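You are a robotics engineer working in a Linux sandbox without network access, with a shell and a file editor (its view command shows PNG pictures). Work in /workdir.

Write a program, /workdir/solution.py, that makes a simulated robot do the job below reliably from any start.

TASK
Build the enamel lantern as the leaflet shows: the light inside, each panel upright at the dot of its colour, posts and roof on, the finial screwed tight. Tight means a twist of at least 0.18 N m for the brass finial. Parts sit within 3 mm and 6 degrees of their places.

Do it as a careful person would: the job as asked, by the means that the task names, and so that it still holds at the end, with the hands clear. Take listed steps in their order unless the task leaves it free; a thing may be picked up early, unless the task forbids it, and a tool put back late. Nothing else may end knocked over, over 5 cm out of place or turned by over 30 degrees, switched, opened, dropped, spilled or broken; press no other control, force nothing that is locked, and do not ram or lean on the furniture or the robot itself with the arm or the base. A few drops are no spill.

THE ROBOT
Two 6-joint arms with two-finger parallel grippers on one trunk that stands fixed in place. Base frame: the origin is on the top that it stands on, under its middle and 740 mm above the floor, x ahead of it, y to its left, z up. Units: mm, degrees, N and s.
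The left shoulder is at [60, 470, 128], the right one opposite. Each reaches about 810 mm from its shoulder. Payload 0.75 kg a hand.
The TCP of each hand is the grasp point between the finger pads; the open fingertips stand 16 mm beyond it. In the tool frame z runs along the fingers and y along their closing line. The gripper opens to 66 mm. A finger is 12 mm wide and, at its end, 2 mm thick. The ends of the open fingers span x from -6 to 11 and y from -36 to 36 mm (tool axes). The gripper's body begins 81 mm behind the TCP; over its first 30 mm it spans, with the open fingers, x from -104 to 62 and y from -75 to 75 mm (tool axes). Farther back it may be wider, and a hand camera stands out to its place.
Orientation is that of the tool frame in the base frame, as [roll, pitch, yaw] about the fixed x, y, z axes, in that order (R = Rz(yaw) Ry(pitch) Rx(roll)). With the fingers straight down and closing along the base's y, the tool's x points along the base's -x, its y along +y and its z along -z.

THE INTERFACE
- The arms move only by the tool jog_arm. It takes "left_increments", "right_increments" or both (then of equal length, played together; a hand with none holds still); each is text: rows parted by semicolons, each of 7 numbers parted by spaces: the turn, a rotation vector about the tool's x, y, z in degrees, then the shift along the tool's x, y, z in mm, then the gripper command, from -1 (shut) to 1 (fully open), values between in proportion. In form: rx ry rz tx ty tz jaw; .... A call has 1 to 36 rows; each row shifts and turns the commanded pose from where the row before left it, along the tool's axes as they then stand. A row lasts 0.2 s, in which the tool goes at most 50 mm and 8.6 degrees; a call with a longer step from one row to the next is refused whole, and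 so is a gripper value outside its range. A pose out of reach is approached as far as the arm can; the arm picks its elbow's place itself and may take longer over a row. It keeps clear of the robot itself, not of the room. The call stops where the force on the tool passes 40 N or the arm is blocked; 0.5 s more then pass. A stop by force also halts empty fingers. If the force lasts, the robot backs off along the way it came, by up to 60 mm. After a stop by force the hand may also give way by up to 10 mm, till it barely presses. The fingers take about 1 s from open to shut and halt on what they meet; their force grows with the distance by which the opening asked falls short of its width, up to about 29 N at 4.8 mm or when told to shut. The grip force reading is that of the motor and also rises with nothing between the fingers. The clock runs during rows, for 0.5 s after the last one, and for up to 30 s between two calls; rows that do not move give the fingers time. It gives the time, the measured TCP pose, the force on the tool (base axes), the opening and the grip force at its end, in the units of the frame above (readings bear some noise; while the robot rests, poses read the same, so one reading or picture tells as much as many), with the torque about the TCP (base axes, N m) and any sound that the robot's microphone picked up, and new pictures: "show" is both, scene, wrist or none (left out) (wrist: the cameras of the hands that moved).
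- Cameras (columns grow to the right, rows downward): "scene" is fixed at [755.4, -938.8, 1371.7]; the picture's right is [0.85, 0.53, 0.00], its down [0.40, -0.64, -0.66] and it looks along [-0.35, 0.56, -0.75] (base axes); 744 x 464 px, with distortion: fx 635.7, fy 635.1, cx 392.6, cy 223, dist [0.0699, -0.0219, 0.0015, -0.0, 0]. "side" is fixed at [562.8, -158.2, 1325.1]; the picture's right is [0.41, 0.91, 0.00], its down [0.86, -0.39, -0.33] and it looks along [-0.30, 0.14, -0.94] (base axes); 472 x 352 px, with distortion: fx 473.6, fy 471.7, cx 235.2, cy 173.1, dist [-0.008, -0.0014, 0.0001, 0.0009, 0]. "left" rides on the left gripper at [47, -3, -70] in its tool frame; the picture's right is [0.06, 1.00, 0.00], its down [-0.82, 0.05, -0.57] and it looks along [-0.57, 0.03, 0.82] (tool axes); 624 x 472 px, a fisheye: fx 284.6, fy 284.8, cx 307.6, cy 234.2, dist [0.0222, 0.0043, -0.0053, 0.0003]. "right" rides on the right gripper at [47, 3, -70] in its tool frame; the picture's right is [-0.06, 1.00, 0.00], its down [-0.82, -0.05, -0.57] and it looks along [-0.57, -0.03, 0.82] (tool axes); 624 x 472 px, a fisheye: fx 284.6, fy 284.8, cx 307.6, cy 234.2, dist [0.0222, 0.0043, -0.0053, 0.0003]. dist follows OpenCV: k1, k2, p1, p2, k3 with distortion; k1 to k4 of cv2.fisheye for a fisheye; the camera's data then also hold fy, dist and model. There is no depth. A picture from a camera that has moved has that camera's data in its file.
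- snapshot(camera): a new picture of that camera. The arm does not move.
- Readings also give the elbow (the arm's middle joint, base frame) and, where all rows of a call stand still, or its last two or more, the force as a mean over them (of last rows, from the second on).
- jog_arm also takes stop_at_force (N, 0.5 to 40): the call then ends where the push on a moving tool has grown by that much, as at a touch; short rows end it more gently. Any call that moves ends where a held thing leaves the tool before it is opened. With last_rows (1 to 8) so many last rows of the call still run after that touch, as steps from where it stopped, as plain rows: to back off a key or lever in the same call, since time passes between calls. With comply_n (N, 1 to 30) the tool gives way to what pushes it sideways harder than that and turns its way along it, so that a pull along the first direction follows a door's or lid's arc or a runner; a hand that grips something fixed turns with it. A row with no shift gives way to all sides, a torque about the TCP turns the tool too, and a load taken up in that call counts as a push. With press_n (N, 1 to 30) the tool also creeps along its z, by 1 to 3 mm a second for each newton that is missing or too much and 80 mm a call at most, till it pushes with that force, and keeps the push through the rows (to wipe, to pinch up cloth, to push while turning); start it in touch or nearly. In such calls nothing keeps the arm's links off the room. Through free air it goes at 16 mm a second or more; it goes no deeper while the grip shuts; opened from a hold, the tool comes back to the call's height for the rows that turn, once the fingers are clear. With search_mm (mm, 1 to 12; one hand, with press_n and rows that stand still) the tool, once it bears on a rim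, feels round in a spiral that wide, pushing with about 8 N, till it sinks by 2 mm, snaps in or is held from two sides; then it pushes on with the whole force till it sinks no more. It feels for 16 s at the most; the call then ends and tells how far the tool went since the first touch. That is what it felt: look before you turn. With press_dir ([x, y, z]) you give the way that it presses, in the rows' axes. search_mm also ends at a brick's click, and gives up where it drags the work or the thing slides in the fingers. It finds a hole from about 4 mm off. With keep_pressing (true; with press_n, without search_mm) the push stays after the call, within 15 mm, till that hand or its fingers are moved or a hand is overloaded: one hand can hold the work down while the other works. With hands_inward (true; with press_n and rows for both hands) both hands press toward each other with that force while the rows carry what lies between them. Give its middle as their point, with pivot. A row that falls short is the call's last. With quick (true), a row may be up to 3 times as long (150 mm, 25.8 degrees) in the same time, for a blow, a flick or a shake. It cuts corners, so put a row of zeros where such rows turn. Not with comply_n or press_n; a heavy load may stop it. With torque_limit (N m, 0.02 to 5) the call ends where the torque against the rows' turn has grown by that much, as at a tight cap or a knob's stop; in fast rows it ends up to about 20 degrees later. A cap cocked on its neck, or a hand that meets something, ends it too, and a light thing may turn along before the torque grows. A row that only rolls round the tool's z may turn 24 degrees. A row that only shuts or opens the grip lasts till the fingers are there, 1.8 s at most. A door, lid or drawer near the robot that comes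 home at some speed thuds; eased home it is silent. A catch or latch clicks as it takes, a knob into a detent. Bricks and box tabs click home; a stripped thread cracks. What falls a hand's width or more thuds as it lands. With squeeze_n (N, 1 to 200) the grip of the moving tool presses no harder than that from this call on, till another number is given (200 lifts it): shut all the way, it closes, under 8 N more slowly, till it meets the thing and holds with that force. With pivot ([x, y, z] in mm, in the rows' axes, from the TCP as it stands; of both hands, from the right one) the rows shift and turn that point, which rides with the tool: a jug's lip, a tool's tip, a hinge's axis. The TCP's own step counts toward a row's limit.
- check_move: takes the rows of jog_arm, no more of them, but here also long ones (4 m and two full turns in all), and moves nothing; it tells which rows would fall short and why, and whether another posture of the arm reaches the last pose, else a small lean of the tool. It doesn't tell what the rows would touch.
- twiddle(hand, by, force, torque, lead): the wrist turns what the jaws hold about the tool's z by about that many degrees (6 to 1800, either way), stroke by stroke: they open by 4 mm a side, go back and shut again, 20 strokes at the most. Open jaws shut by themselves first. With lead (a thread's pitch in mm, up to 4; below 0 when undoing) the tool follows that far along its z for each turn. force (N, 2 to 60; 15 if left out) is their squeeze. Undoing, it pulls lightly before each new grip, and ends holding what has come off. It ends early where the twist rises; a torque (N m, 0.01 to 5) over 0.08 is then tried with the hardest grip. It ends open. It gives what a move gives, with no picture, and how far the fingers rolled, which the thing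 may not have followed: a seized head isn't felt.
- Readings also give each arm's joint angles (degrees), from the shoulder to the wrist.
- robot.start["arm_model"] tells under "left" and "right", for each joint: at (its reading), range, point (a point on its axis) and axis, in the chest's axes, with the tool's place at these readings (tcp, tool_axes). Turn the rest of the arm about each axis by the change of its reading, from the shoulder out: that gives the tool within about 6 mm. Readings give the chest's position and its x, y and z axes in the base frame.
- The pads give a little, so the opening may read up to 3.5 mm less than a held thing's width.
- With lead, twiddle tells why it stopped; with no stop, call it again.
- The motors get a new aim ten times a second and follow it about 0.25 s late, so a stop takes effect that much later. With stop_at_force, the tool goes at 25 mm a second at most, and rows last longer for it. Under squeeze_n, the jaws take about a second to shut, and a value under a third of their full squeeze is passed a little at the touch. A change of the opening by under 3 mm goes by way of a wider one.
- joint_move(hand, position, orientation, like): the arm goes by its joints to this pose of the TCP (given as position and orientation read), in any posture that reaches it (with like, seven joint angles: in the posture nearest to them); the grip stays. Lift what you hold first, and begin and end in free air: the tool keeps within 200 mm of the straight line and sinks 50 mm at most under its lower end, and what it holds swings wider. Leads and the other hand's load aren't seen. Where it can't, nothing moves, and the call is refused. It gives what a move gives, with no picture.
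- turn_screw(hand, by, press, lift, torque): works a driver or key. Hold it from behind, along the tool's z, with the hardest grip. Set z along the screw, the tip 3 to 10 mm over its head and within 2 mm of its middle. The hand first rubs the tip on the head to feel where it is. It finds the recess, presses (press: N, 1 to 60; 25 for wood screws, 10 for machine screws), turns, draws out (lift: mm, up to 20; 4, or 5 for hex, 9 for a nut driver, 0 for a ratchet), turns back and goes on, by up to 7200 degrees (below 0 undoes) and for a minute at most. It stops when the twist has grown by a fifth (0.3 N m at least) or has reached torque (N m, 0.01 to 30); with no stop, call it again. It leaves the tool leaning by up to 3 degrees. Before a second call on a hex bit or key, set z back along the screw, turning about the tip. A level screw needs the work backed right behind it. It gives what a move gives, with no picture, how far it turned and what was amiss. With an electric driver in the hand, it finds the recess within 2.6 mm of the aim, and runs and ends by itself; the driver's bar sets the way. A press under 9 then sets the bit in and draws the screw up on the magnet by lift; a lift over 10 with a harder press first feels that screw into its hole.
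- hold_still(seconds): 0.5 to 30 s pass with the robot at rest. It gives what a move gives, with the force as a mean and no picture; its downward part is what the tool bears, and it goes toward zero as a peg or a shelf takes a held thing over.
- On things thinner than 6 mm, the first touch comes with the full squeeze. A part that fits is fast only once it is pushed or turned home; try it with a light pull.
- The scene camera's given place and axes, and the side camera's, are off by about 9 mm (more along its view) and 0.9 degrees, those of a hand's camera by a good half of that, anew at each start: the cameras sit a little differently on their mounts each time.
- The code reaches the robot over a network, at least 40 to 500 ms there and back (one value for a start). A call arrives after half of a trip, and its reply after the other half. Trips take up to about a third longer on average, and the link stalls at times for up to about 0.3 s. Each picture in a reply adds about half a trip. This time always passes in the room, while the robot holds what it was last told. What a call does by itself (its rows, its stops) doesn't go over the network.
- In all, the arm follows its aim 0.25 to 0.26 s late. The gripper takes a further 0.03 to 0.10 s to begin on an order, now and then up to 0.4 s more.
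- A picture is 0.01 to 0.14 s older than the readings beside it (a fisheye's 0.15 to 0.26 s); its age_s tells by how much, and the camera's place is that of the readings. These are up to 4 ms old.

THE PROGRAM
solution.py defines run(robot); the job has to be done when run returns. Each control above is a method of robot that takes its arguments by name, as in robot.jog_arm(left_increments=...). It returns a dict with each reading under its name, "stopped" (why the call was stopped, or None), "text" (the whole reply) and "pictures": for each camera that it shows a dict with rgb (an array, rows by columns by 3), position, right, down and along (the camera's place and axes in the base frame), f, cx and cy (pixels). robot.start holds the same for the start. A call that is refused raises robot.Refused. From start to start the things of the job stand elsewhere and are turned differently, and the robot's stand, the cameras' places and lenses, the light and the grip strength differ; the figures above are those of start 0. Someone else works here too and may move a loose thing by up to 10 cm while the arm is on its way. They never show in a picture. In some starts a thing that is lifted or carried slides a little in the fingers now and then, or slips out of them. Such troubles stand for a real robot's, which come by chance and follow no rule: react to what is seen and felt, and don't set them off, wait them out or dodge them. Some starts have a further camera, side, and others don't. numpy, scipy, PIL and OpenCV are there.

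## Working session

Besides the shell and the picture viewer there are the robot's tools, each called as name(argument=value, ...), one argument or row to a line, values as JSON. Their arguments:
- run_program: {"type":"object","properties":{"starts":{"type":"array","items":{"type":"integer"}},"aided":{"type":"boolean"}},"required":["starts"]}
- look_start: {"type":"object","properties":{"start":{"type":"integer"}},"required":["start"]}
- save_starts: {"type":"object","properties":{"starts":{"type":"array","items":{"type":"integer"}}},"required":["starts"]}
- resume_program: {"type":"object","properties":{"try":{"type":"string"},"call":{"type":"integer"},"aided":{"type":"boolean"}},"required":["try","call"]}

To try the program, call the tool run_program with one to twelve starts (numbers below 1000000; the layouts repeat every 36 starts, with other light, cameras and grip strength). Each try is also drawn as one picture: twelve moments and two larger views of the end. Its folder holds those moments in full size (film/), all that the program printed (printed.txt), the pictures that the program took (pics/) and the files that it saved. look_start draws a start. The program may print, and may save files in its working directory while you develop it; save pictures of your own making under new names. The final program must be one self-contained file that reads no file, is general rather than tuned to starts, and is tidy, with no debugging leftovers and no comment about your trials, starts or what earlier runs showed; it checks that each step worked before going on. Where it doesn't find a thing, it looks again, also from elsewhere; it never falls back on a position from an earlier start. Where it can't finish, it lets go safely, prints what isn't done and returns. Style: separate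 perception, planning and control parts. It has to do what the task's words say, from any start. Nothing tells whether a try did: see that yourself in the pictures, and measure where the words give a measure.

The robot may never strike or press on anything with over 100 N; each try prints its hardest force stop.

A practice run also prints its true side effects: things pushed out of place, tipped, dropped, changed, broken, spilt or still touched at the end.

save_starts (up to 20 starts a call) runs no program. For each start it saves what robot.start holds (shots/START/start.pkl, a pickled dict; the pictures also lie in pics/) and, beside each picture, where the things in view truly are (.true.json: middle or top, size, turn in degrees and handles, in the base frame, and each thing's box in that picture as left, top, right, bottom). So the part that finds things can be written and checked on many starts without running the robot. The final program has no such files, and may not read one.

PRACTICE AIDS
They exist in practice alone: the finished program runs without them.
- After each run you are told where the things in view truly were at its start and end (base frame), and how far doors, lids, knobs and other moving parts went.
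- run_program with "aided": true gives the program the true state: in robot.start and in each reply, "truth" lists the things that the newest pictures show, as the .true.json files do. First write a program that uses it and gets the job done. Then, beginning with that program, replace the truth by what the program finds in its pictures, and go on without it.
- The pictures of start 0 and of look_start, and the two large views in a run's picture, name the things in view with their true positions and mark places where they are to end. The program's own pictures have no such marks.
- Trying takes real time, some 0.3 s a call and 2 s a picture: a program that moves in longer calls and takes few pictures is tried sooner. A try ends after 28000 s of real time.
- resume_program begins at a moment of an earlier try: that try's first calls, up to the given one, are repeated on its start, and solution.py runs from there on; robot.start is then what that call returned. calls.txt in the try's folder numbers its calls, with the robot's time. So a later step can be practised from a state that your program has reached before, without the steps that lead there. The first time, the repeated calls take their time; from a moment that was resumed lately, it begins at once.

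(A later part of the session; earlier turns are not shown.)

```bash
cd /workdir; cat src/60_control.py src/70_survey.py
```

```text
# ----------------------------------------------------------------------------------------------
# Control
# ----------------------------------------------------------------------------------------------

# How far each joint trails its command because of friction.
PLAY = np.array([0.4, 0.8, 0.45, 0.25, 0.3, 0.4])
SWING = np.array([0.6, 0.5, 0.5, 0.6, 0.6, 0.8])


class Hand:
    """Drives one arm through lists of joint readings, making up for the joints' friction."""

    def __init__(self, robot, side):
        self.robot, self.side = robot, side
        self.arm = Arm(side, robot.start)
        self.read(robot.start)
        self.aim = self.joints  # the readings that the present command should lead to
        self.slack = np.zeros(6)  # which way each joint trails, from -1 to 1
        self.asked_opening = FULL_OPENING
        self.thing, self.held = None, None  # what is in the fingers, and its pose in the tool frame

    def read(self, reply):
        self.reply = reply
        self.joints = self.arm.drawn_joints(self.arm.read_pose(reply))
        self.opening = reply[self.side + "_opening"]

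    @property
    def pose(self):
        return self.arm.pose(self.joints)

    @property
    def wrist(self):
        """The last joint's angle, counted about the tool's z axis."""
        return self.arm.sign * self.aim[5]

    @property
    def twisting(self):
        """The torque with which the motor turns the tool about its z axis."""
        return -self.pose[:3, 2] @ self.reply[self.side + "_ft_torque"]

    @property
    def loaded(self):
        """Whether the opening is that of the thing which should be in the fingers."""
        return self.thing is not None and abs(self.opening - self.thing.part.width + 1) < 4

    def router(self, world):
        if self.thing is None:
            return Router(self.arm, world.obstacles(), self.asked_opening)
        return carrier(self.arm, world, self.thing, self.held)

    def view(self):
        """The picture that came with the last reply."""
        return View(self.arm, self.joints, self.opening, self.reply["pictures"][self.side])

    def rows(self, path):
        rows, before = [], self.arm.drawn_pose(self.aim + PLAY * self.slack)
        for joints in path:
            self.slack = np.clip(self.slack + (joints - self.aim) / 0.08, -1, 1)
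            self.aim = joints
            pose = self.arm.drawn_pose(joints + PLAY * self.slack)
            rows.append(np.r_[twist(inv(before) @ pose), self.asked_opening / FULL_OPENING * 2 - 1])
            before = pose
        return np.array(rows)

    def play(self, path, touching=False, look=False, **options):
        """Goes through the readings, one a row.  A move in free air corrects the aim by its outcome."""
        aim, slack = self.aim, self.slack
        rows = self.rows([*path, *[path[-1]] * 5] if look else path)
        if norm(rows[:, :3], axis=1).max() > 8.5 or norm(rows[:, 3:6], axis=1).max() > 49:
            options["quick"] = True
        for first in range(0, len(rows), 36):
            if look and first + 36 >= len(rows):
                options["show"] = "wrist"
            text = ";".join(" ".join(f"{value:.4f}" for value in row) for row in rows[first:first + 36])
            try:
                self.read(self.robot.jog_arm(**{self.side + "_increments": text}, **options))
            except self.robot.Refused as refusal:
                self.aim, self.slack = self.joints if first else aim, slack
                raise Trouble(f"the {self.side} arm does not move: {refusal}") from refusal
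            if self.reply["stopped"]:
                self.aim, self.slack = self.joints, np.zeros(6)
                raise Stop(f"the {self.side} arm {self.reply['stopped']}")
        if not touching:
            self.aim = self.joints
        return self.view() if look else None

    def paced(self, leg, speed=1.0):
        """Rows along a leg that begin and end gently."""
        leg = np.array(leg)
        length = sum(rows_needed(self.arm, a, b) for a, b in zip(leg, leg[1:])) / speed
        count = int(np.ceil(length + min(2, 2 * np.sqrt(length))))
        pace = np.minimum(np.minimum(np.arange(count) + 1, count - np.arange(count)), 3)
        at = np.cumsum(pace) / pace.sum() * (len(leg) - 1)
        return list(np.array([np.interp(at, np.arange(len(leg)), column) for column in leg.T]).T)

    def travel(self, router, goal, speed=1.0, look=False):
        legs = router.route(self.joints, goal)
        if legs is None:
            raise Trouble(f"there is no free way for the {self.side} arm")
        return self.play([joints for leg in legs for joints in self.paced(leg, speed)], look=look)

    def reach(self, pose):
        joints = self.arm.joints(pose, spare=-4)
        if joints is None:
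            raise Trouble(f"the {self.side} arm does not reach that far")
        return joints

    def line(self, start, poses, pitch):
        """Rows from these readings straight through the poses, about pitch apart."""
        path = [start]
        for pose in poses:
            step = twist(inv(self.arm.pose(path[-1])) @ pose)
            leg = straight(self.arm, path[-1], pose, int(max(norm(step[3:]), 3 * norm(step[:3])) / pitch) + 1)
            if leg is None:
                raise Trouble(f"the {self.side} arm does not reach that far")
            path += leg[1:]
        return path[1:]

    def slide(self, poses, pitch, **options):
        return self.play(self.line(self.aim, poses, pitch), **options)

    def run_in(self, poses, back=(), **options):
        """Goes by way of `back` to the first pose, swings out a little and comes slowly through the
        rest.  Each joint so arrives from one side, and friction acts the same on every try."""
        first = self.reach(poses[0])
        ahead = self.line(first, poses[1:], 2.5)
        way = np.where(ahead[len(ahead) // 2] - first < -0.1, -1, 1)
        swing = [first - part * SWING * way for part in (0.5, 1, 1, 0.67, 0.33, 0)]
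        return self.play(self.line(self.aim, [*back, poses[0]], 7) + swing + ahead, **options)

    def arrive(self, router, pose):
        """Travels to a pose and comes the last of the way slowly from above; returns the view there."""
        goal = self.reach(pose)
        above = self.arm.joints(shifted(pose, 10 * Z), spare=-3)
        if above is None or router.clearance(above) < min(router.clearance(goal), 4):
            return self.travel(router, goal, look=True)
        self.travel(router, above)
        return self.run_in([self.arm.pose(above), pose], look=True)

    def rise(self, height, **options):
        """Goes straight up by that much, or as far as the arm reaches."""
        start = self.pose
        while height > 3 and self.arm.joints(shifted(start, height * Z), spare=-3) is None:
            height -= 3
        return self.slide([shifted(start, height * Z)], 5, **options)

    def roll(self, angle, pace, about=np.zeros(3), advance=0.0, **options):
        """Turns the hand about a line along its fingers through a point in the tool frame."""
        start = self.arm.pose(self.aim) @ frame(position=about)
        path = [self.reach(start @ spun(part * angle) @ frame(position=part * advance * Z - about))
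                for part in np.linspace(0, 1, int(abs(angle) / pace) + 2)[1:]]
        self.play(path, touching=True, **options)

    def spread(self):
        """Lets empty fingers open fully with the next move, which clears the camera's view."""
        if self.thing is None:
            self.asked_opening = FULL_OPENING

    def set_opening(self, opening):
        self.asked_opening = min(opening, FULL_OPENING)
        self.play([self.aim], touching=True)


class Surveyor:
    """Takes the cameras round and keeps the world up to date with what they see."""
    HALVES = {"right": ((-60, -440), (360, 40)), "left": ((-60, -40), (360, 440))}
    KIT = ((ANY_PANEL, 6, "right"), (POST, 6, "left"), (ROOF, 1, "left"), (LIGHT, 1, "right"), (FINIAL, 1, "right"))

    def __init__(self, hands, world):
        self.hands, self.world = hands, world
        self.hand = hands["left"]  # the one at work; the other is out of its way
        self.overviews = {}

    def use(self, side):
        if self.hand.side != side:
            self.park()
            self.hand = self.hands[side]
        return self.hand

    def park(self):
        hand, sign = self.hand, self.hand.arm.sign
        hand.travel(hand.router(self.world), hand.reach(frame(tool_rotation(60 * sign), (300, -430 * sign, 260))))

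    def visit(self, postures):
        hand, router = self.hand, self.hand.router(self.world)
        if not postures:
            raise Trouble(f"the {hand.side} camera finds no place to look from")
        return [hand.travel(router, joints, look=True) for joints in tour(hand.joints, postures)]

    def look_round(self, target, distance, count, **angles):
        """Views of a point from so many sides."""
        self.hand.spread()
        return self.visit(viewpoints(self.hand.router(self.world), self.hand.joints, target, distance, count, **angles))

    def look_over(self, side, xs=(110, 240)):
        """Takes new views of this half of the table."""
        hand = self.use(side)
        hand.spread()
        router = Router(hand.arm, [TABLE, *FIXTURES, World.UNSEEN], FULL_OPENING)
        self.overviews[side] = self.visit([joints for x in xs for joints in viewpoints(
            router, hand.joints, np.array([x, -245.0 * hand.arm.sign, 50]), 330, 3, leans=(-20, 0, 20))])

    def glimpse_base(self):
        """Finds the bare base roughly: the view that shows it, and its pose there."""
        for target in np.array([(230, 0, 20), (170, 60, 20), (280, -60, 20), (170, -60, 20), (280, 60, 20)], float):
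            view, = self.look_round(target, 330, 1, leans=(0, 15))
            fit = spot_base(view, target, 150)
            if fit:
                return view, fit.pose
        raise Trouble("the base is nowhere to be seen")

    def sight_base(self, side):
        """Looks at the bare base from several sides, which also shows where the camera sits on the
        hand.  Returns the views that show the base, each with its fit."""
        hand = self.use(side)
        first, pose = self.glimpse_base()
        options = [first.joints] + look_options(hand.router(self.world), np.r_[pose[:2, 3], 20], 325)
        views = [first] + self.visit(spread_out(options, np.array(options) * [3, 1, 1, 1.5, 1, 0.5], 6)[1:])
        if not calibrate_mount(hand.arm, views):
            raise Trouble(f"the {side} camera does not show its fingers clearly")
        found = [(view, fit) for view in views if (fit := spot_base(view, pose[:3, 3], 70))]
        if len(found) < 4:
            raise Trouble(f"the {side} camera does not show the base clearly")
        return found

    def calibrate(self):
        """Finds the errors of both arms, the base and its dots, and takes the first overviews."""
        found = []
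        for side in self.hands:
            found += self.sight_base(side)
            self.look_over(side)
        views, fits = zip(*found)
        arms = [hand.arm for hand in self.hands.values()]
        pose, errors = calibrate_arms(arms, views, fits)
        log('cal', errors, twist(pose))
        if any(np.median([error for error, view in zip(errors, views) if view.arm is arm]) > 5 for arm in arms):
            raise Trouble("the views of the base do not agree")
        self.world.set_base(pose)
        self.world.dots = deal_colours(self.dot_shares(views))
        for view in itertools.chain(*self.overviews.values()):
            view.refresh()

    def dot_shares(self, views):
        pose = self.world.base_pose
        blockers = [BASE.rod.moved(pose), *self.world.thing_solids()]
        return np.array([colour_shares(carry(pose, BASE.dot(k)), Z, views, blockers) for k in range(6)])

    def seek(self, part, count, side, stances):
        """The poses of so many parts that are not yet accounted for.  Looks on this side first, and
        takes more overviews, from other places, where those at hand do not do."""
        poses, sides = [], sorted(self.hands, key=lambda other: other != side)
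        for xs, side in itertools.product(((110, 240), (170, 290)), sides):
            if xs != (110, 240) or side not in self.overviews:
                self.look_over(side, xs)
            known = self.world.solids() + [solid.moved(pose) for pose in poses for solid in part.solids]
            poses += find_parts(part, count - len(poses), self.overviews[side], stances, *self.HALVES[side], known)
            if len(poses) == count:
                return poses
        raise Trouble(f"a {part.name} is nowhere to be seen")

    def take_stock(self):
        world = self.world
        world.things = []
        for part, count, side in self.KIT:
            world.things += [Thing(part, pose) for pose in self.seek(part, count, side, part.stances)]
        views, panels = [*itertools.chain(*self.overviews.values())], world.loose(ANY_PANEL)
        shares = [colour_shares(carry(panel.pose, panel.part.enamel), panel.pose[:3, 0], views, world.solids(panel))
                  for panel in panels]
        for panel, colour in zip(panels, deal_colours(shares)):
            panel.part = PANELS[colour]
        world.clutter = [thing.part.holder.moved(thing.pose) for thing in world.things if thing.part.holder]
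        world.spots = plain_spots(views, world.solids())
        log('stock', world.dots, *[f"\n   {t} {t.middle} {t.pose[:3, 2]}" for t in world.things])

    def nearer_side(self, point):
        return min(self.hands, key=lambda side: norm(self.hands[side].arm.shoulder - point) + 60 * (side != self.hand.side))

    def inspect(self, thing, span):
        """Looks from near by and from three sides for a thing that may lie any way round."""
        part, middle = thing.part, thing.middle
        self.use(self.nearer_side(middle))
        views = self.look_round(middle, 145 + 2 * part.solids[0].half.max(), 3, leans=(-25, 0, 20), rolls=(-25, 0, 25))
        pose = find_stance(part, middle, span, views, self.world.solids(thing))
        if pose is not None:
            thing.pose, thing.lost = pose, False
        log('inspect', thing, pose is not None, thing.middle, thing.pose[:3, 2])

    def locate(self, thing):
        """Finds a thing near where it was last seen, else anywhere on the table."""
        thing.lost = True
        self.inspect(thing, 45)
        if thing.lost:
            self.overviews = {}
            part = thing.part
            thing.pose, = self.seek(part, 1, self.nearer_side(thing.middle), part.stances + part.fallen)
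            self.inspect(thing, 30)
        if thing.lost:
            raise Trouble(f"the {thing} cannot be made out")

    def see_base(self, view):
        """Finds the base anew, so that it is known as this hand sees it here; tells if it did."""
        world = self.world
        fit = fit_edges(BASE, world.base_pose, [view], [0.4, 0.4, 1, 3, 3, 2], (9, *WIDE), world.thing_solids())
        note('base', view, BASE, fit.pose)
        log('  base', fit.share, fit.support, twist(inv(world.base_pose) @ fit.pose))
        found = fit.share > 0.5 and fit.support > 25
        if found:
            world.set_base(fit.pose)
        return found

    def see_roof(self, view, roof):
        """The fitted roof's pose in this view, or None."""
        fit = fit_edges(ROOF, roof.pose, [view], [0.5, 0.5, 2, 3, 3, 2], (9, *WIDE), self.world.thing_solids(roof))
        note('roof', view, ROOF, fit.pose)
        log('  roof', fit.share, fit.support, twist(inv(roof.pose) @ fit.pose))
        return fit.pose if fit.share > 0.5 and fit.support > 25 else None

    def follow_roof(self, roof, pose):
        """Moves the lantern to where its roof is seen; the roof may have turned on it."""
        self.world.set_base(shifted(self.world.base_pose, pose[:3, 3] - roof.pose[:3, 3]))
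        self.world.set_seat(roof, pose)

    def see_lantern(self, view):
        """Finds the lantern anew from above: by its base, or by its roof once that is on."""
        for roof in self.world.fitted(Roof):
            pose = self.see_roof(view, roof)
            if pose is None:
                raise Trouble("the lantern is not where it was")
            return self.follow_roof(roof, pose)
        if not self.see_base(view):
            raise Trouble("the base is not where it was")

    def find_lantern(self):
        """Finds the lantern again where it may have been pushed."""
        world, roofs = self.world, self.world.fitted(Roof)
        shape, pose = (ROOF, roofs[0].pose) if roofs else (BASE, world.base_pose)
        riders = [] if roofs else [solid for thing in world.fitted() for solid in thing.solids]
        for distance in (300, 350):
            views = self.look_round(pose[:3, 3] + 40 * Z, distance, 2, leans=(-30, -15, 0))
            for view in reversed(views):
                found = find_pushed(shape, pose, view, riders)
                log('find lantern', None if found is None else twist(inv(pose) @ found))
                if found is not None:
                    world.set_base(found @ inv(pose) @ world.base_pose)
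                    return None if roofs else self.turn_by_dots(views)
        raise Trouble("the base is nowhere to be seen")

    def turn_by_dots(self, views):
        """Gives the base, which looks the same every 60 degrees, the turn that its dots show."""
        world, shares = self.world, self.dot_shares(views)
        columns = [ENAMELS.index(colour) for colour in world.dots]
        sixths = max(range(-2, 4), key=lambda k: np.roll(shares, -k, 0)[range(6), columns].sum() - 0.3 * abs(k))
        world.set_base(world.base_pose @ spun(60 * sixths))

    def audit(self):
        """Looks the lantern over and returns the panels that lean.  Parts that are gone count as lost."""
        world, roofs = self.world, self.world.fitted(Roof)
        middle, views = carry(world.base_pose, 85 * Z), []
        if roofs:
            for side in sorted(self.hands, key=lambda side: side != self.hand.side):
                self.use(side)
                views += self.look_round(middle, 240, 3, leans=(0, 12), rolls=(-10, 0, 10))
        else:
            views = self.look_round(middle, 250, 3, leans=(-35, -20), rolls=(-10, 0, 10))
        panels, posts = world.fitted(Panel), world.fitted(Post)
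        leans, reds, seats = np.zeros((len(panels), len(LEANS))), np.zeros((len(posts), 2)), []
        for view in views:
            if self.see_base(view):
                leans += [lean_scores(panel.part, panel.pose, view, world.solids(panel)) for panel in panels]
                reds += np.reshape([presence(POST, post.pose, view, world.solids(post)) for post in posts], (-1, 2))
                seats += [inv(world.base_pose) @ pose for roof in roofs if (pose := self.see_roof(view, roof)) is not None]
        log('leans', [(int(bearing(p.pose[:3, 3] - world.base_pose[:3, 3]) % 360), float(LEANS[s.argmax()] * np.sign(p.seat[:3, 0] @ p.seat[:3, 3])), round(float(s.max()), 1)) for p, s in zip(panels, leans)], 'reds', reds.T, 'roof', [twist(s) for s in seats])
        if not leans.any():
            raise Trouble("the base is not where it was")
        for roof in roofs if seats else ():
            roof.seat = roof.seat @ motion(np.median([twist(inv(roof.seat) @ seat) for seat in seats], 0))
            world.set_base(world.base_pose)
        gone = [post for post, (red, shown) in zip(posts, reds) if shown > 0.5 and red < 0.25 * shown]
        gone += [panel for panel, scores in zip(panels, leans) if scores.max() < 0.6 and not roofs]
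        for thing in gone:
            thing.seat, thing.lost = None, True
        if gone:
            raise Trouble(f"a {gone[0]} is gone from the lantern")
        return [panel for panel, scores in zip(panels, leans) if abs(LEANS[scores.argmax()]) > (2.5 if roofs else 1.4)]
```

```bash
cd /workdir; cat src/80_fitting.py src/90_job.py
```

```text
class Fitter:
    """Moves parts with the hand that is at work: into its fingers, and from there to the table or to their seats."""
    # Where a part is aimed, about its seat, till it goes in.
    PROBES = [0 * X, 0 * X, *(r * heading(a + 30 * r) for r in (1.8, 3.6) for a in (0, 180, 60, 240, 120, 300))]

    def __init__(self, surveyor):
        self.surveyor, self.world = surveyor, surveyor.world
        self.seat, self.spin = None, np.eye(4)  # where the load is to go, and its turn about its axis there

    @property
    def hand(self):
        return self.surveyor.hand

    def arrive(self, pose):
        return self.hand.arrive(self.hand.router(self.world), pose)

    def sight(self, thing, view):
        """Finds a thing anew from above, just before it is taken."""
        part = thing.part
        if thing.pose[2, 2] > 0.99:
            spread, pivot = np.minimum(part.slop, (2, 2, 5, 4, 4, 2)), None
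        else:
            spread, pivot = (1.5, 1.5, 3, 4, 4, 1.5), frame(position=thing.middle)
        seen = track(part, thing.pose, view, spread, pivot, self.world.solids(thing))
        note('pick', view, part, seen.pose)
        log('pick', thing, seen.colours, seen.outline, twist(inv(thing.pose) @ seen.pose))
        if min(seen.colours, seen.outline) < 0.25:
            thing.seat, thing.lost = None, True
            raise Trouble(f"the {thing} is not where it was")
        thing.pose = seen.pose

    def pick(self, thing, hold):
        """Takes the thing by this hold and lifts it."""
        hand, part = self.hand, thing.part
        hand.asked_opening = min(part.width + 14, FULL_OPENING)
        self.sight(thing, self.arrive(way_down(thing.pose @ hold)[0]))
        for _ in range(4):
            hand.run_in(way_down(thing.pose @ hold))
            miss = inv(thing.pose @ hold) @ hand.pose
            log('  at grasp', twist(miss))
            if norm(miss[:3, 3] / part.leeway) < 1:
                break
        hand.set_opening(0)
        hand.thing, hand.held = thing, squared(part, inv(hand.pose) @ thing.pose)
        if not hand.loaded:
            hand.set_opening(part.width + 14)
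            raise Trouble(f"the {thing} is not in the fingers")
        if thing.seat is None:
            thing.home, height = thing.pose, RUN_UP
        else:
            thing.seat, height = None, part.entry + part.run_up
        self.see_load(hand.rise(height, look=True))

    def see_load(self, view):
        """Finds how the load lies in the hand."""
        hand, thing, part = self.hand, self.hand.thing, self.hand.thing.part
        if not hand.loaded:
            raise Trouble(f"the {thing} is not in the fingers")
        pads, blockers = view.tool @ frame(position=PAD), self.world.solids(thing)
        seen = track(part, view.tool @ hand.held, view, part.give, pads, blockers)
        if seen.outline < part.clear_outline:
            slid = track(part, view.tool @ hand.held, view, np.maximum(part.give, (0, 5, 0, 5, 0, 7)), pads, blockers)
            log('  wider', seen.colours, seen.outline, slid.colours, slid.outline, twist(inv(seen.pose) @ slid.pose))
            seen = slid if slid.outline > seen.outline + 0.15 else seen
        note('held', view, part, seen.pose)
        log('  held', hand.opening, seen.colours, seen.outline, (inv(view.tool) @ seen.pose)[:3, 3], twist(inv(view.tool @ hand.held) @ seen.pose)[[0, 1, 5]])
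        if max(seen.colours, seen.outline) < 0.15:
            raise Trouble(f"the {thing} does not lie in the hand as it should")
        hand.held, thing.pose = inv(view.tool) @ seen.pose, seen.pose

    def plan_way(self, way):
        hand = self.hand
        spin = plan_delivery(hand.arm, self.world, hand.thing, hand.held, hand.joints, way, self.spin)
        if spin is None:
            raise Trouble(f"the {hand.thing} cannot be brought there as it is held")
        self.spin = spin

    def set_down(self, place):
        """Stands the load at a place on the table, or on the tray if there is one."""
        hand, thing = self.hand, self.hand.thing

        def above(height):
            return shifted(place, height * Z) @ self.spin @ inv(hand.held)

        self.plan_way(way_down(place, RUN_UP + TRAY_TOP))
        self.see_load(self.arrive(above(RUN_UP + TRAY_TOP)))
        for _ in range(4 if thing.part.holder else 1):
            hand.run_in([above(RUN_UP + 2 * TRAY_TOP), above(RUN_UP)])
            if norm((hand.pose - above(0))[:2, 3]) < 0.8:
                break
        for level in (TRAY_TOP, 0) if place[2, 3] == 0 else (0,):
            hand.slide([above(level - 5)], 2.5, touching=True)
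            rest = (hand.pose @ hand.held)[:3, 3]
            log('  set down', level, rest)
            if rest[2] - place[2, 3] > level - 2:
                break
        hand.set_opening(thing.part.width + 14)
        thing.pose, hand.thing = frame((place @ self.spin)[:3, :3], rest), None
        hand.rise(RUN_UP)

    def over_seat(self, offset):
        """The tool's pose that puts the load at this offset from its seat."""
        return self.world.base_pose @ self.seat @ frame(position=offset) @ self.spin @ inv(self.hand.held)

    def offset(self):
        """How far the load is from its seat."""
        return (inv(self.world.base_pose @ self.seat) @ self.hand.pose @ self.hand.held)[:3, 3]

    def see_both(self, view):
        """Finds the load and the lantern in one view, unless the load hides it."""
        self.see_load(view)
        if self.hand.thing.part is not ROOF:
            self.surveyor.see_lantern(view)
        log('   seen', self.offset())

    def take_aim(self, aim):
        """Runs in toward the seat till the load hovers over this point of it.  A part that has to
        pass between others tries that out beside them first."""
        part = self.hand.thing.part
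        for count, aside in enumerate([part.aside / 2] * bool(part.aside) + [0] * 7):
            offsets = [pose[:3, 3] for pose in way_in(part, frame(position=aim + aside * X))[:3]]
            self.see_both(self.hand.run_in([self.over_seat(offset) for offset in offsets], look=True))
            if not aside and norm((self.offset() - offsets[-1]) * [1, 1, 0.3]) < 0.7 + 0.15 * count:
                return
        raise Trouble(f"the {self.hand.thing} cannot be aimed at its place")

    def lead_in(self, seat):
        """Carries the load to its seat in the base and starts it in."""
        hand, part = self.hand, self.hand.thing.part
        self.seat, way = seat, way_in(part, self.world.base_pose @ seat)
        self.plan_way(way)
        log(' insert', hand.thing, hand.side, hand.reach(self.over_seat((0, 0, 0))), angle_between(hand.held[:3, 2], -Z))
        self.see_both(hand.travel(hand.router(self.world), hand.reach(way[0] @ self.spin @ inv(hand.held)), look=True))
        for aim in self.PROBES:
            self.take_aim(aim)
            hand.slide([shifted(hand.pose, (part.entry - 8 - self.offset()[2]) * Z)], 2.5, touching=True)
            log('   tried', self.offset(), hand.reply[hand.side + '_force'])
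            if self.offset()[2] < part.entry - part.bite:
                return
            hand.slide([shifted(hand.arm.pose(hand.aim), 18 * Z)], 4, touching=True)
        raise Trouble(f"the {hand.thing} does not go in")

    def put_home(self):
        """Lowers the load that is started in, lets go of it and checks that it sits there."""
        hand, world, thing, part = self.hand, self.world, self.hand.thing, self.hand.thing.part
        x, y, _ = self.offset()
        self.see_both(hand.slide([self.over_seat((x / 2, y / 2, part.release))], 4, touching=True, look=True))
        log('   home', self.offset(), hand.reply[hand.side + '_force'])
        if self.offset()[2] > max(part.release, 0) + part.short:
            hand.rise(part.entry + part.run_up - self.offset()[2])
            raise Trouble(f"the {thing} does not go all the way in")
        hand.set_opening(part.width + 5)
        world.set_seat(thing, world.base_pose @ self.seat @ self.spin)
        hand.thing = None
        view = hand.rise(part.run_up, look=True)
        if part is not ROOF:
            self.surveyor.see_lantern(view)
        seen = track(part, thing.pose, view, [2, 4, 2, 1, 1, 4], thing.pose, world.thing_solids(thing))
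        note('done', view, part, seen.pose)
        log('  RELEASED', seen.colours, seen.outline, twist(inv(thing.pose) @ seen.pose))
        if max(seen.colours, seen.outline) < 0.15 or seen.pose[2, 3] - thing.pose[2, 3] > 6:
            thing.seat, thing.lost = None, True
            raise Trouble(f"the {thing} does not sit in its place")

    def straighten(self, panel, hold):
        """Brings a leaning panel upright between the fingers, which stop just short of gripping it."""
        hand = self.hand
        hand.asked_opening = STRADDLE
        self.surveyor.see_lantern(self.arrive(way_down(panel.pose @ hold)[0]))
        hand.run_in(way_down(panel.pose @ hold))
        for gap in (8, 11.5, 15, 24):
            hand.set_opening(gap + 10 * abs(hold[2, 1]))
        hand.rise(RUN_UP)

    def back_off(self):
        """Gets the hand clear after a mishap; a load that has left the fingers counts as lost."""
        hand = self.hand
        if hand.thing is not None and not hand.loaded:
            hand.thing.lost, hand.thing = True, None
        elif hand.thing is None and hand.asked_opening == 0:
            hand.set_opening(hand.opening + 8)
        if hand.router(self.world).clearance(hand.joints) < TRANSIT_MARGIN or any(t.lost for t in self.world.things):
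            hand.rise(2 * RUN_UP)


class Screwer:
    """Turns the finial, which sits on the start of its thread, down and tight."""
    SEATED = ROOF.SEAT + ROOF.height + 3.5  # below this height the finial may be on the roof
    TIGHT, ENOUGH = 0.27, 0.21  # the twist aimed at, and the least that is accepted, in N m

    def __init__(self, surveyor, finial):
        self.surveyor, self.world, self.hand, self.finial = surveyor, surveyor.world, surveyor.hand, finial
        self.first, self.last = wrist_range(self.hand.arm, self.grip())
        self.frictions = []  # the wrist's own, felt while it turns back

    def grip(self):
        """The tool's pose on the finial with the hand turned as it is."""
        yaw = bearing(-self.hand.arm.pose(self.hand.aim)[:3, 0])
        return shifted(spun(yaw), self.finial.pose[:3, 3]) @ FINIAL.grips[0]

    def regrip(self):
        """Opens, turns back and grips the finial anew; returns where it lies in the tool frame."""
        hand, finial = self.hand, self.finial
        hand.set_opening(FINIAL.width + 20)
        angle = self.first - hand.wrist
        hand.roll(angle, 20)
        if angle < -8:
            self.frictions.append(-hand.twisting)
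        turned = self.grip()[:3, :3]
        for _ in range(6):
            view = hand.run_in(way_down(frame(turned, finial.pose[:3, 3] - turned @ inv(FINIAL.grips[0])[:3, 3]), 12),
                               look=True)
            self.surveyor.see_lantern(view)
            seen = track(FINIAL, finial.pose, view, (0.2, 0.2, 0.2, 2, 2, 1))
            place = (inv(view.tool) @ seen.pose)[:3, 3]
            note('screw', view, FINIAL, seen.pose)
            log('  regrip', seen.outline, place, (inv(self.world.base_pose) @ seen.pose)[:3, 3])
            if seen.outline < 0.35:
                raise Trouble("the finial is not where it was")
            self.world.set_seat(finial, seen.pose)
            if norm((place - inv(FINIAL.grips[0])[:3, 3]) / (1.5, 1.5, 1.7)) < 1:
                hand.set_opening(0)
                if abs(hand.opening - FINIAL.width + 1) > 2:
                    raise Trouble("the finial is not in the fingers")
                return place * [1, 0, 1]
        raise Trouble("the fingers do not get round the finial")

    def run_down(self):
        """Turns stroke by stroke till the finial meets the roof."""
        hand, finial = self.hand, self.finial
        stroke = self.last - self.first
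        lead = FINIAL.PITCH * stroke / 360
        for _ in range(int(12 / lead)):
            about = self.regrip()
            push = 3 * (finial.seat[2, 3] > FINIAL.THREAD_START - 1.5)
            try:
                hand.roll(self.last - hand.wrist, 8, about, lead + push, torque_limit=0.13)
                self.world.set_seat(finial, shifted(finial.pose, -lead * Z))
                log('  stroke', hand.twisting, finial.seat[2, 3])
            except Stop as stop:
                if "torque" not in str(stop):
                    raise
                if finial.seat[2, 3] < self.SEATED:
                    return
        raise Trouble("the finial does not go down its thread")

    def tighten(self):
        """Turns in small steps and feels the twist after each; returns the most that it held twice running."""
        hand, best = self.hand, 0
        for _ in range(4):
            about, twists = self.regrip(), [0]
            friction = np.clip(np.median(self.frictions or [0.15]), 0.06, 0.2)
            for _ in range(10):
                hand.roll(5, 2, about)
                twists.append(hand.twisting - friction)
                best = max(best, np.mean(twists[-2:]))
                log('  twist', twists[-1], friction, hand.opening, hand.reply.get('heard'))
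                if best >= self.TIGHT:
                    return best
        return best

    def screw(self):
        self.run_down()
        reached = self.tighten()
        self.hand.set_opening(FINIAL.width + 20)
        self.hand.rise(2 * FINIAL.run_up)
        if reached < self.ENOUGH:
            raise Trouble(f"the finial takes a twist of only {reached:.2f} N m")
        return reached


# ----------------------------------------------------------------------------------------------
# The job
# ----------------------------------------------------------------------------------------------

class Job:
    """Does what is to be done next by the state of the world, so that it goes on from any mishap."""
    MISHAPS_IN_A_ROW, MISHAPS = 5, 20

    def __init__(self, robot):
        self.hands = {side: Hand(robot, side) for side in ("right", "left")}
        self.arms = {side: hand.arm for side, hand in self.hands.items()}
        for hand in self.hands.values():
            calibrate_mount(hand.arm, [hand.view()])
        self.world = World()
        self.surveyor = Surveyor(self.hands, self.world)
        self.fitter = Fitter(self.surveyor)
        self.steps, self.twist, self.checked = None, None, False
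        self.mishaps = 0  # since the last step that worked

    def fetch(self, part, way):
        """Gets a part of this kind into a hand that can lead it along the way."""
        world, surveyor, fitter = self.world, self.surveyor, self.fitter
        if part in (LIGHT, FINIAL) and world.loose(part)[0].home is None:
            surveyor.locate(world.loose(part)[0])
        for _ in range(3):
            plan = plan_fetch(self.arms.values(), world, world.loose(part), way)
            surveyor.use(plan.side)
            if part is ROOF and plan.way is way:
                surveyor.see_lantern(fitter.arrive(way[2] @ plan.spin @ plan.hold))
            fitter.pick(plan.thing, plan.hold)
            fitter.spin = plan.spin
            if plan.way is way:
                return
            log('staging', plan.side, plan.way[-1][:3, 3], angle_between(plan.hold[:3, 2], -Z))
            fitter.set_down(plan.way[-1])
        raise Trouble(f"the {part.name} cannot be brought to its place")

    def install(self, part, seat):
        if self.surveyor.hand.thing is None:
            if part is ROOF or part is POST and not self.world.fitted(Post):
                self.set_upright()
            self.fetch(part, way_in(part, self.world.base_pose @ seat))
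        self.fitter.lead_in(seat)
        self.fitter.put_home()

    def set_upright(self):
        """Straightens the panels that lean in their slots, till none does."""
        for _ in range(7):
            leaning = self.surveyor.audit()
            if not leaning:
                return
            for panel in leaning:
                plans = {side: plan_straddle(arm, self.world, panel) for side, arm in self.arms.items()}
                side = min(plans, key=lambda side: plans[side][0] + 3 * (side != self.surveyor.hand.side))
                if plans[side][1] is None:
                    raise Trouble(f"the fingers do not get at a {panel} that leans")
                self.surveyor.use(side)
                self.fitter.straighten(panel, plans[side][1])
        raise Trouble("a panel does not stay upright")

    def fault(self):
        """Looks the roofed lantern over and tells what is wrong with it, if anything."""
        leaning, (roof,) = self.surveyor.audit(), self.world.fitted(Roof)
        if leaning:
            return f"a {leaning[0]} leans under the roof"
        if norm(roof.seat[:3, 3] - ROOF.SEAT * Z) > 3 or abs(wrapped(bearing(roof.seat[:3, 0]), 60)) > 6:
            return "the roof does not sit in its place"
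        return None

    def check_roof(self):
        """Takes the roof off again if anything is wrong under it."""
        fault = self.fault()
        if fault:
            roof, = self.world.fitted(Roof)
            way = way_down(roof.home, RUN_UP + TRAY_TOP)
            plan = plan_transfer(self.arms.values(), self.world, [roof], way, ROOF.grips, 2)
            if plan is not None:
                self.surveyor.use(plan.side)
                self.fitter.pick(roof, plan.hold)
            raise Trouble(fault)
        self.checked = True

    def screw(self):
        """Screws the finial tight with the hand that is over it, else with one that reaches it."""
        finial, = self.world.fitted(Finial)
        way = way_down(finial.pose, FINIAL.run_up)
        if norm((self.surveyor.hand.pose - way[0] @ FINIAL.grips[0])[:3, 3]) > 15:
            holds = [(cost, side, hold) for side, arm in self.arms.items() for cost, hold in ranked_holds(
                Router(arm, self.world.obstacles(finial), FINIAL.width + 20), FINIAL, way, FINIAL.grips[0], 0)]
            if not holds:
                raise Trouble("no hand reaches the finial")
            _, side, hold = min(holds, key=lambda option: option[0])
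            self.surveyor.use(side).asked_opening = FULL_OPENING
            self.surveyor.see_lantern(self.fitter.arrive(way[0] @ hold))
        self.twist = Screwer(self.surveyor, finial).screw()

    def recover(self):
        """Gets clear after a mishap and finds out where things are now."""
        world, surveyor, hand = self.world, self.surveyor, self.surveyor.hand
        self.fitter.back_off()
        if hand.thing is not None and (self.mishaps > 2 or hand.thing.part is ROOF):
            self.fitter.set_down(hand.thing.home)
        surveyor.find_lantern()
        for thing in [thing for thing in world.things if thing.lost]:
            surveyor.locate(thing)
            for part, seat in self.steps:
                off = inv(world.base_pose @ seat) @ thing.pose
                if part is thing.part and world.is_open(part, seat) and norm(off[:3, 3]) < 4 and off[2, 2] > 0.98:
                    thing.seat = nearest_turn(seat, seat @ off, part.turns[1])

    def open_steps(self):
        return [(part, seat) for part, seat in self.steps if self.world.is_open(part, seat)]

    def advance(self):
        """Does the next step."""
        if self.steps is None:
            self.surveyor.calibrate()
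            self.surveyor.take_stock()
            self.steps = leaflet_steps(self.world, self.arms)
            return
        mark(self)
        if self.mishaps:
            self.recover()
        if self.world.fitted(Roof) and not self.checked:
            self.check_roof()
        elif self.open_steps():
            self.install(*self.open_steps()[0])
        else:
            self.screw()

    def build(self):
        """Builds the lantern; raises Trouble when the mishaps get too many."""
        spare = self.MISHAPS
        while self.twist is None:
            try:
                self.advance()
                self.mishaps = 0
            except Trouble as trouble:
                log('MISHAP', trouble)
                self.mishaps, spare = self.mishaps + 1, spare - 1
                if self.mishaps >= self.MISHAPS_IN_A_ROW or not spare:
                    raise
                print(f"Trying again: {trouble}.")
        mark(self)
        fault = self.fault()
        if fault:
            raise Trouble(fault)

    def clear_away(self):
        """Puts back what is still in the hand and takes the hand out of the way."""
        hand = self.surveyor.hand
        if self.steps is not None:
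            self.fitter.back_off()
        if hand.thing is not None:
            self.fitter.set_down(hand.thing.home)
        self.surveyor.park()

    def left_undone(self):
        if self.steps is None:
            return ["all of it"]
        return [f"fitting a {part.name}" for part, _ in self.open_steps()] + ["tightening the finial"] * (not self.twist)


def run(robot):
    job = Job(robot)
    try:
        job.build()
        print(f"The lantern is built; its finial took a twist of {job.twist:.2f} N m.")
    except Trouble as trouble:
        print(f"The lantern is not finished: {trouble}.  Not done: {', '.join(job.left_undone()) or 'mending that'}.")
    try:
        job.clear_away()
    except Trouble as trouble:
        print(f"The hand could not be taken clear: {trouble}.")
```

```bash
cd /workdir; cat build.py dev/hooks.py dev/lay.py dev/t52.py dev/ld.py dev/st.py dev/nv.py dev/lg.sh dev/ed.py
```

```text
import glob,sys,re
src=''.join(open(f).read() for f in sorted(glob.glob('/workdir/src/*.py'))).rstrip()+'\n'
clean=''.join(l for l in src.splitlines(True) if not re.match(r'\s*(log|note|mark)\(',l))
open('/workdir/dev/sol.py','w').write(clean)
compile(clean,'sol.py','exec')
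if len(sys.argv)>1:
    if sys.argv[1]=='final': src=clean
    else:
        src+='\n\n'+open('/workdir/dev/hooks.py').read()
        for a in sys.argv[1:]:
            if '=' in a: src+='\n'+a+'\n'
            elif a!='dev': src+='\n\n'+open(f'/workdir/dev/{a}.py').read()
    open('/workdir/solution.py','w').write(src)
    compile(src,'solution.py','exec')
print(clean.count('\n'),'lines')
# ---------------- development hooks
import pickle as _pk, time as _tm, traceback as _tb, sys as _sys, os as _os
cv2.setNumThreads(1)
np.set_printoptions(precision=2, suppress=True, linewidth=220)
_S = dict(n=0, calls=0, t=0, truth=None, t0=_tm.time(), job=None)
def log(*a):
    with open('log.txt', 'a') as f: print(f"[{_S['calls']} t{_S['t']:.0f} v{_S['n']-1}]", *[round(float(x),2) if isinstance(x,(float,np.floating)) else x for x in a], file=f)
def note(kind, view, *sp):
    _pk.dump([(s.name, p) for s, p in zip(sp[::2], sp[1::2])], open(f'v/{view.n}.note', 'wb'))
def _leans(T):
    T = T['things'] if isinstance(T, dict) else T
    b = [t for t in T if 'base' in t['name']]
    if b: _S['b'] = np.array(b[0]['centre'])
    if 'b' not in _S: return
    L = _S.setdefault('L', {}); ch = False
    for t in T:
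        d = np.array(t['centre']) - _S['b']
        if 'panel' in t['name'] and norm(d[:2]) < 70 and t['centre'][2] < 76.5:
            k = int(bearing(d) % 360 // 10 * 10); k = min(list(L) + [k], key=lambda j: abs(wrapped(j - k)) - 25 * (j in L)); x = round(norm(d[:2]) - 57.15)
            if abs(L.get(k, 99) - x) > 1: L[k] = x; ch = True
    if ch: log('LEANS', L)
_play = Hand.play
def _p(self, path, touching=False, **k):
    a, sl = self.aim, self.slack
    r = _play(self, path, touching, **k)
    with open('moves.txt', 'a') as f: print(_S['calls'], self.arm.sign, int(touching), len(path), self.opening, *np.r_[a, path[-1], self.joints, sl, self.slack].round(3), file=f)
    return r
Hand.play = _p
class _Spy:
    def __init__(s, r): s._r = r; s.start = r.start; s.Refused = r.Refused
    def __getstate__(s): return {}
    def __getattr__(s, k):
        if k.startswith('_'): raise AttributeError(k)
        f = getattr(s._r, k)
        def g(**kw):
            t0 = _tm.time(); r = f(**kw); _S['calls'] += 1; _S['t'] = r.get('t', _S['t'])
            if r.get('truth'): _S['truth'] = r['truth']; _leans(r['truth'])
            with open('replies.txt', 'a') as o: print(_S['calls'], k, round(_tm.time() - t0, 1), {a: b for a, b in kw.items() if 'incr' not in a}, r['text'].replace('\n', ' | '), file=o)
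            if r.get('stopped'): log('STOPPED', r['stopped'])
            return r
        return g
_view = Hand.view
def _v(self):
    v = _view(self); v.n = _S['n']; _S['n'] += 1
    _os.makedirs('v', exist_ok=True)
    a = self.arm
    _pk.dump(dict(side=self.side, joints=self.joints, opening=self.opening, pic=self.reply['pictures'][self.side], truth=self.reply.get('truth'),
                  cal=(a.offsets, a.shift, a.mount), t=_S['t']), open(f'v/{v.n}.pkl', 'wb'))
    return v
Hand.view = _v
_cal = Surveyor.calibrate
def _c(s):
    _cal(s)
    _pk.dump({k: (h.arm.offsets, h.arm.shift, h.arm.mount) for k, h in s.hands.items()} | {'base': s.world.base_pose}, open('cal.pkl', 'wb'))
Surveyor.calibrate = _c
_PARTS = {p.name: p for p in (LIGHT, FINIAL, POST, ROOF, *PANELS.values())}
def mark(job):
    w = job.world
    st = dict(hands={k: (h.arm.offsets, h.arm.shift, h.arm.mount, h.aim, h.slack, h.asked_opening) for k, h in job.hands.items()},
              base=w.base_pose, dots=w.dots, clutter=[tuple(s) for s in w.clutter],
              things=[dict(vars(t), part=t.part.name) for t in w.things], calls=_S['calls'],
              busy=job.surveyor.hand.side, spots=w.spots, loads={k: (w.things.index(f.thing), f.held) for k, f in job.hands.items() if f.thing},
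              job=(job.twist, job.checked, job.mishaps, job.fitter.spin), steps=[(p.name, s) for p, s in job.steps])
    _os.makedirs('m', exist_ok=True); _pk.dump(st, open(f"m/{_S['calls']}.pkl", 'wb')); log('MARK')
def restore(job, st):
    w = job.world
    for k, h in job.hands.items(): h.arm.offsets, h.arm.shift, h.arm.mount, h.aim, h.slack, h.asked_opening = st['hands'][k]
    w.base_pose, w.dots, w.clutter = st['base'], st['dots'], [Solid(*s) for s in st['clutter']]
    w.things = [Thing(**{k: v for k, v in dict(t, part=_PARTS[(t.get('colour', '') + ' ' + t['part']).strip()]).items() if k != 'colour'}) for t in st['things']]
    for k, (i, held) in st['loads'].items(): job.hands[k].thing, job.hands[k].held = w.things[i], held
    _S['calls'] = st['calls']; job.surveyor.hand = job.hands[st.get('busy') or 'right']; w.spots = st.get('spots', np.load('/workdir/dev/spots.npy'))
    _pk.dump({k: (h.arm.offsets, h.arm.shift, h.arm.mount) for k, h in job.hands.items()} | {'base': w.base_pose}, open('cal.pkl', 'wb'))
    job.steps = [(_PARTS[n], s) for n, s in st['steps']] if 'steps' in st else leaflet_steps(w, job.arms)
    if 'job' in st: job.twist, job.checked, job.mishaps, job.fitter.spin = st['job']
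RESUME = None
def resumed(job): job.build(); log('twist', job.twist); job.clear_away()
_run = run
def run(robot):
    try:
        if RESUME:
            r, c = RESUME.split(':')
            robot = _Spy(robot); s0 = _pk.load(open('/workdir/shots/0/start.pkl', 'rb'))
            real = robot.start; robot.start = s0
            job = Job(robot); robot.start = real
            for h in job.hands.values(): h.read(real)
            restore(job, _pk.load(open(f'/workdir/runs/{r}/m/{c}.pkl', 'rb')))
            resumed(job)
        else: _run(_Spy(robot))
    except Trouble as e: log('TROUBLE', e)
    except Exception: log('EXC', _tb.format_exc()[-700:])
    log('END real', round(_tm.time() - _S['t0']), 'cpu', round(_tm.process_time()))
from ld import *
import json
def layout(n):
    T={}
    for c in ('scene','side','left','right'):
        try: d=json.load(open(f'/workdir/shots/{n}/pics/000_{c}.true.json'))
        except FileNotFoundError: continue
        for t in (d['things'] if isinstance(d,dict) else d): T[t['name'],tuple(t['centre'])]=t
    w=World();T=list(T.values())
    for t in T:
        nm,c=t['name'],np.array(t['centre'])
        if 'base' in nm: w.base_pose=shifted(spun(t['yaw']),c*[1,1,0])
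        p={'light':LIGHT,'finial':FINIAL,'roof':ROOF}.get(nm.split()[-1])
        if p: w.things.append(Thing(p,shifted(spun(t['yaw'])@spun(t['tilt'],Y),c)@frame(position=-(p.middle if p is not ROOF else 24*Z))))
    cols=list(np.random.default_rng(n).permutation(list(PANELS)*2))
    for x in (50,125,200):
        for y in (-190,-280):
            w.things.append(Thing(PANELS[cols.pop()],shifted(spun(0),(x,y,10))));w.clutter.append(HOLDER.moved(w.things[-1].pose))
    for x in (40,95):
        for y in (195,255,315): w.things.append(Thing(POST,frame(position=(x,y,10))))
    w.dots=list(PANELS)*2;w.spots=np.load('/workdir/dev/spots.npy')
    return w,{s:Arm(s,D0) for s in ('right','left')}
from lay import *
import sys
cv2.setNumThreads(1)
def park(a): return a.joints(frame(tool_rotation(60*a.sign),(300,-430*a.sign,260)))
for n in map(int,sys.argv[1:]):
    w,A=layout(n);out=[];t0=time.time();at={s:park(a) for s,a in A.items()}
    w.clutter+=[POST.holder.moved(t.pose) for t in w.loose(POST)]
    def go(s,r,q,tag):
        if q is None or not r.route(at[s],q): out.append(f'NOROUTE-{tag}')
        if q is not None: at[s]=q
    def views(tag,s,*a,**k):
        r=Router(A[s],w.obstacles(),66);V=viewpoints(r,at[s],*a,**k)
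        if len(V)<a[2]: out.append(f'FEW-{tag}-{s}')
        for q in V: go(s,r,q,tag)
        return V
    try:
      for part,seat in leaflet_steps(w,A):
        way=way_in(part,w.base_pose@seat)
        if part is ROOF or part is POST and not w.fitted(Post):
            for s in A: views('audit',s,carry(w.base_pose,85*Z),250,3,leans=(-35,-20),rolls=(-10,0,10))
            for p in w.fitted(Panel):
                if all(plan_straddle(a,w,p)[1] is None for a in A.values()): out.append('NOSTRADDLE')
        if part in (LIGHT,FINIAL):
            t=w.loose(part)[0];views('insp','right',t.middle,185,3,leans=(-25,0,20),rolls=(-25,0,25))
        if part is FINIAL:
            for s in A: views('sides',s,carry(w.base_pose,85*Z),240,3,leans=(0,12),rolls=(-10,0,10))
        for k in range(3):
            p=plan_fetch(A.values(),w,w.loose(part),way);a=A[p.side];t=p.thing
            out.append(part.name[:2]+p.side[0].upper()+str(round(angle_between(p.hold[:3,2],-Z)))+('' if p.way is way else '*'))
            go(p.side,Router(a,w.obstacles(),part.width+14),a.joints(way_down(t.pose@p.hold)[0]),'pick')
            t.pose=p.way[-1]@p.spin;at[p.side]=a.joints(shifted(t.pose@p.hold,part.run_up*Z),-3)
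            if at[p.side] is None: out.append('NORISE');at[p.side]=a.joints(t.pose@p.hold)
            if p.way is way: w.set_seat(t,w.base_pose@seat@p.spin);break
      out.append(str(wrist_range(a,t.pose@p.hold)))
      for s in A: go(s,Router(A[s],w.obstacles(),46),park(A[s]),'park')
    except Trouble as e: out.append(f'TROUBLE {e}')
    print(n,round(time.time()-t0),' '.join(out),flush=True)
from sol import *
import sol,pickle,glob,time
np.set_printoptions(precision=2,suppress=True,linewidth=200)
D0=pickle.load(open('/workdir/shots/0/start.pkl','rb'))
def rundir(r):
    return r if r.startswith('/') else '/workdir/runs/'+r
def load(r,idx=None,final=True):
    r=rundir(r);n=len(glob.glob(r+'/v/*.pkl'));out={}
    cal=pickle.load(open(r+'/cal.pkl','rb')) if final else None
    for i in (range(n) if idx is None else idx):
        d=pickle.load(open(f'{r}/v/{i%n}.pkl','rb'));a=Arm(d["side"],D0)
        a.offsets,a.shift,a.mount=cal[d['side']] if final else d['cal']
        v=View(a,d['joints'],d['opening'],d['pic']);v.truth=d['truth'];v.n=i;v.extra=d;out[i]=v
    return out,(cal['base'] if final else None)
def ortho(v,z,low,high,res=2):
    xs=np.arange(high[0],low[0],-res);ys=np.arange(high[1],low[1],-res)
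    P=np.stack(np.meshgrid(xs,ys,[z],indexing='ij'),-1)[:,:,0]*1.
    uv=v.project(P);return (sample(v.rgb,uv)*sample(v.clear,uv)[...,None]).astype(np.uint8)
def draw(v,pts=(),box=None,s=1,gamma=.75,label=None,r=14):
    im=v.rgb
    if box is None: box=(0,0,im.shape[1],im.shape[0])
    M=np.array([[s,0,-box[0]*s],[0,s,-box[1]*s]],float)
    c=cv2.warpAffine(im.astype(np.uint8),M,(int(round(box[2]*s)),int(round(box[3]*s))),flags=cv2.INTER_CUBIC);c=(255*(c/255.)**gamma).astype(np.uint8)
    for P,col in pts:
        if len(P):
          for q in (v.project(np.asarray(P,float).reshape(-1,3))-box[:2])*s:
            if np.all(abs(q)<5000): cv2.circle(c,(int(q[0]*16),int(q[1]*16)),r,col,-1,cv2.LINE_AA,4)
    cv2.putText(c,str(getattr(v,'n','') if label is None else label),(3,14),0,.5,(255,255,0),1)
    return c
def zoom(v,centre,radius,pts=(),size=330,**k):
    u=v.project(np.array(centre,float));h=radius/norm(v.eye-centre)*290
    return draw(v,pts,(u[0]-h,u[1]-h,2*h,2*h),size/(2*h),**k)
def show(ims,cols=3):
    h=max(i.shape[0] for i in ims);w=max(i.shape[1] for i in ims);S=np.zeros((h*((len(ims)+cols-1)//cols),w*cols,3),np.uint8)
    for k,i in enumerate(ims): S[k//cols*h:k//cols*h+i.shape[0],k%cols*w:k%cols*w+i.shape[1]]=i
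    cv2.imwrite('/workdir/pics/m.png',S[...,::-1])
def E(shape,pose,v): return carry(pose,shape.edges(carry(inv(pose),v.eye)).points)
from ld import *
P={p.name:p for p in (LIGHT,FINIAL,POST,ROOF,*PANELS.values())}
def state(r,k=-1):
    fs=sorted(glob.glob(rundir(r)+'/m/*.pkl'),key=lambda f:int(f.split('/')[-1][:-4]))
    st=pickle.load(open(fs[k] if k<20 else f'{rundir(r)}/m/{k}.pkl','rb'))
    w=World();w.base_pose,w.dots,w.clutter=st['base'],st['dots'],[Solid(*s) for s in st['clutter']]
    w.things=[Thing(**{k: v for k, v in dict(t, part=P[(t.get('colour', '') + ' ' + t['part']).strip()]).items() if k != 'colour'}) for t in st['things']]
    A={};w.spots=st.get('spots',np.load('/workdir/dev/spots.npy'))
    for s,h in st['hands'].items():
        a=A[s]=Arm(s,D0);a.offsets,a.shift,a.mount=h[:3];a.at=h[3]
    return w,A
from ld import *
import sys,os
SH={p.name:p for p in(BASE,LIGHT,FINIAL,POST,ANY_PANEL,ROOF,*PANELS.values())}
def notes(r,i):
    f=rundir(r)+f'/v/{i}.note';return [(SH[n],p) for n,p in pickle.load(open(f,'rb'))] if os.path.exists(f) else []
def one(r,i,mode='',size=440):
    v=load(r,[i],final=False)[0][i];N=notes(r,i)
    pts=[(E(s,p,v),(0,255,255) if s is BASE else (255,0,255)) for s,p in N] if 'n' not in mode else []
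    if 'f' in mode or not N: return draw(v,pts,s=size/472,r=12)
    s,p=N[0];u=v.project(carry(p,s.solids[0].moved(np.eye(4)).outline()));lo,hi=u.min(0),u.max(0);h=max((hi-lo).max()*.58,45)
    if 'b' in mode: lo=hi=v.project(p[:3,3]);h=45
    c=(lo+hi)/2;return draw(v,pts,(c[0]-h,c[1]-h,2*h,2*h),size/(2*h),r=16)
if __name__=='__main__':
    r=sys.argv[1];ims=[];size=440;cols=4
    for a in sys.argv[2:]:
        if a.startswith('s='): size=int(a[2:]);continue
        if a.startswith('c='): cols=int(a[2:]);continue
        if '_' in a: r=a;continue
        ims.append(one(r,int(a.rstrip('fnb')),a.lstrip('0123456789'),size))
    show(ims,min(cols,len(ims)))
#!/bin/bash
# lg.sh run [tail n]
grep -v '^  *File\|^    \|^$' /workdir/runs/$1/log.txt | tail -${2:-20} | cut -c1-${3:-170}
def sub(f,a,b,n=1):
    f='/workdir/'+f if not f.startswith('/') else f
    s=open(f).read();assert a in s,(f,a);assert n==0 or s.count(a)==n,(f,a,s.count(a));open(f,'w').write(s.replace(a,b))
def between(f,a,b,new):
    """replace from marker a up to (not including) marker b"""
    f='/workdir/'+f;s=open(f).read();i=s.index(a);j=s.index(b,i+1) if b else len(s);open(f,'w').write(s[:i]+new+s[j:])
```

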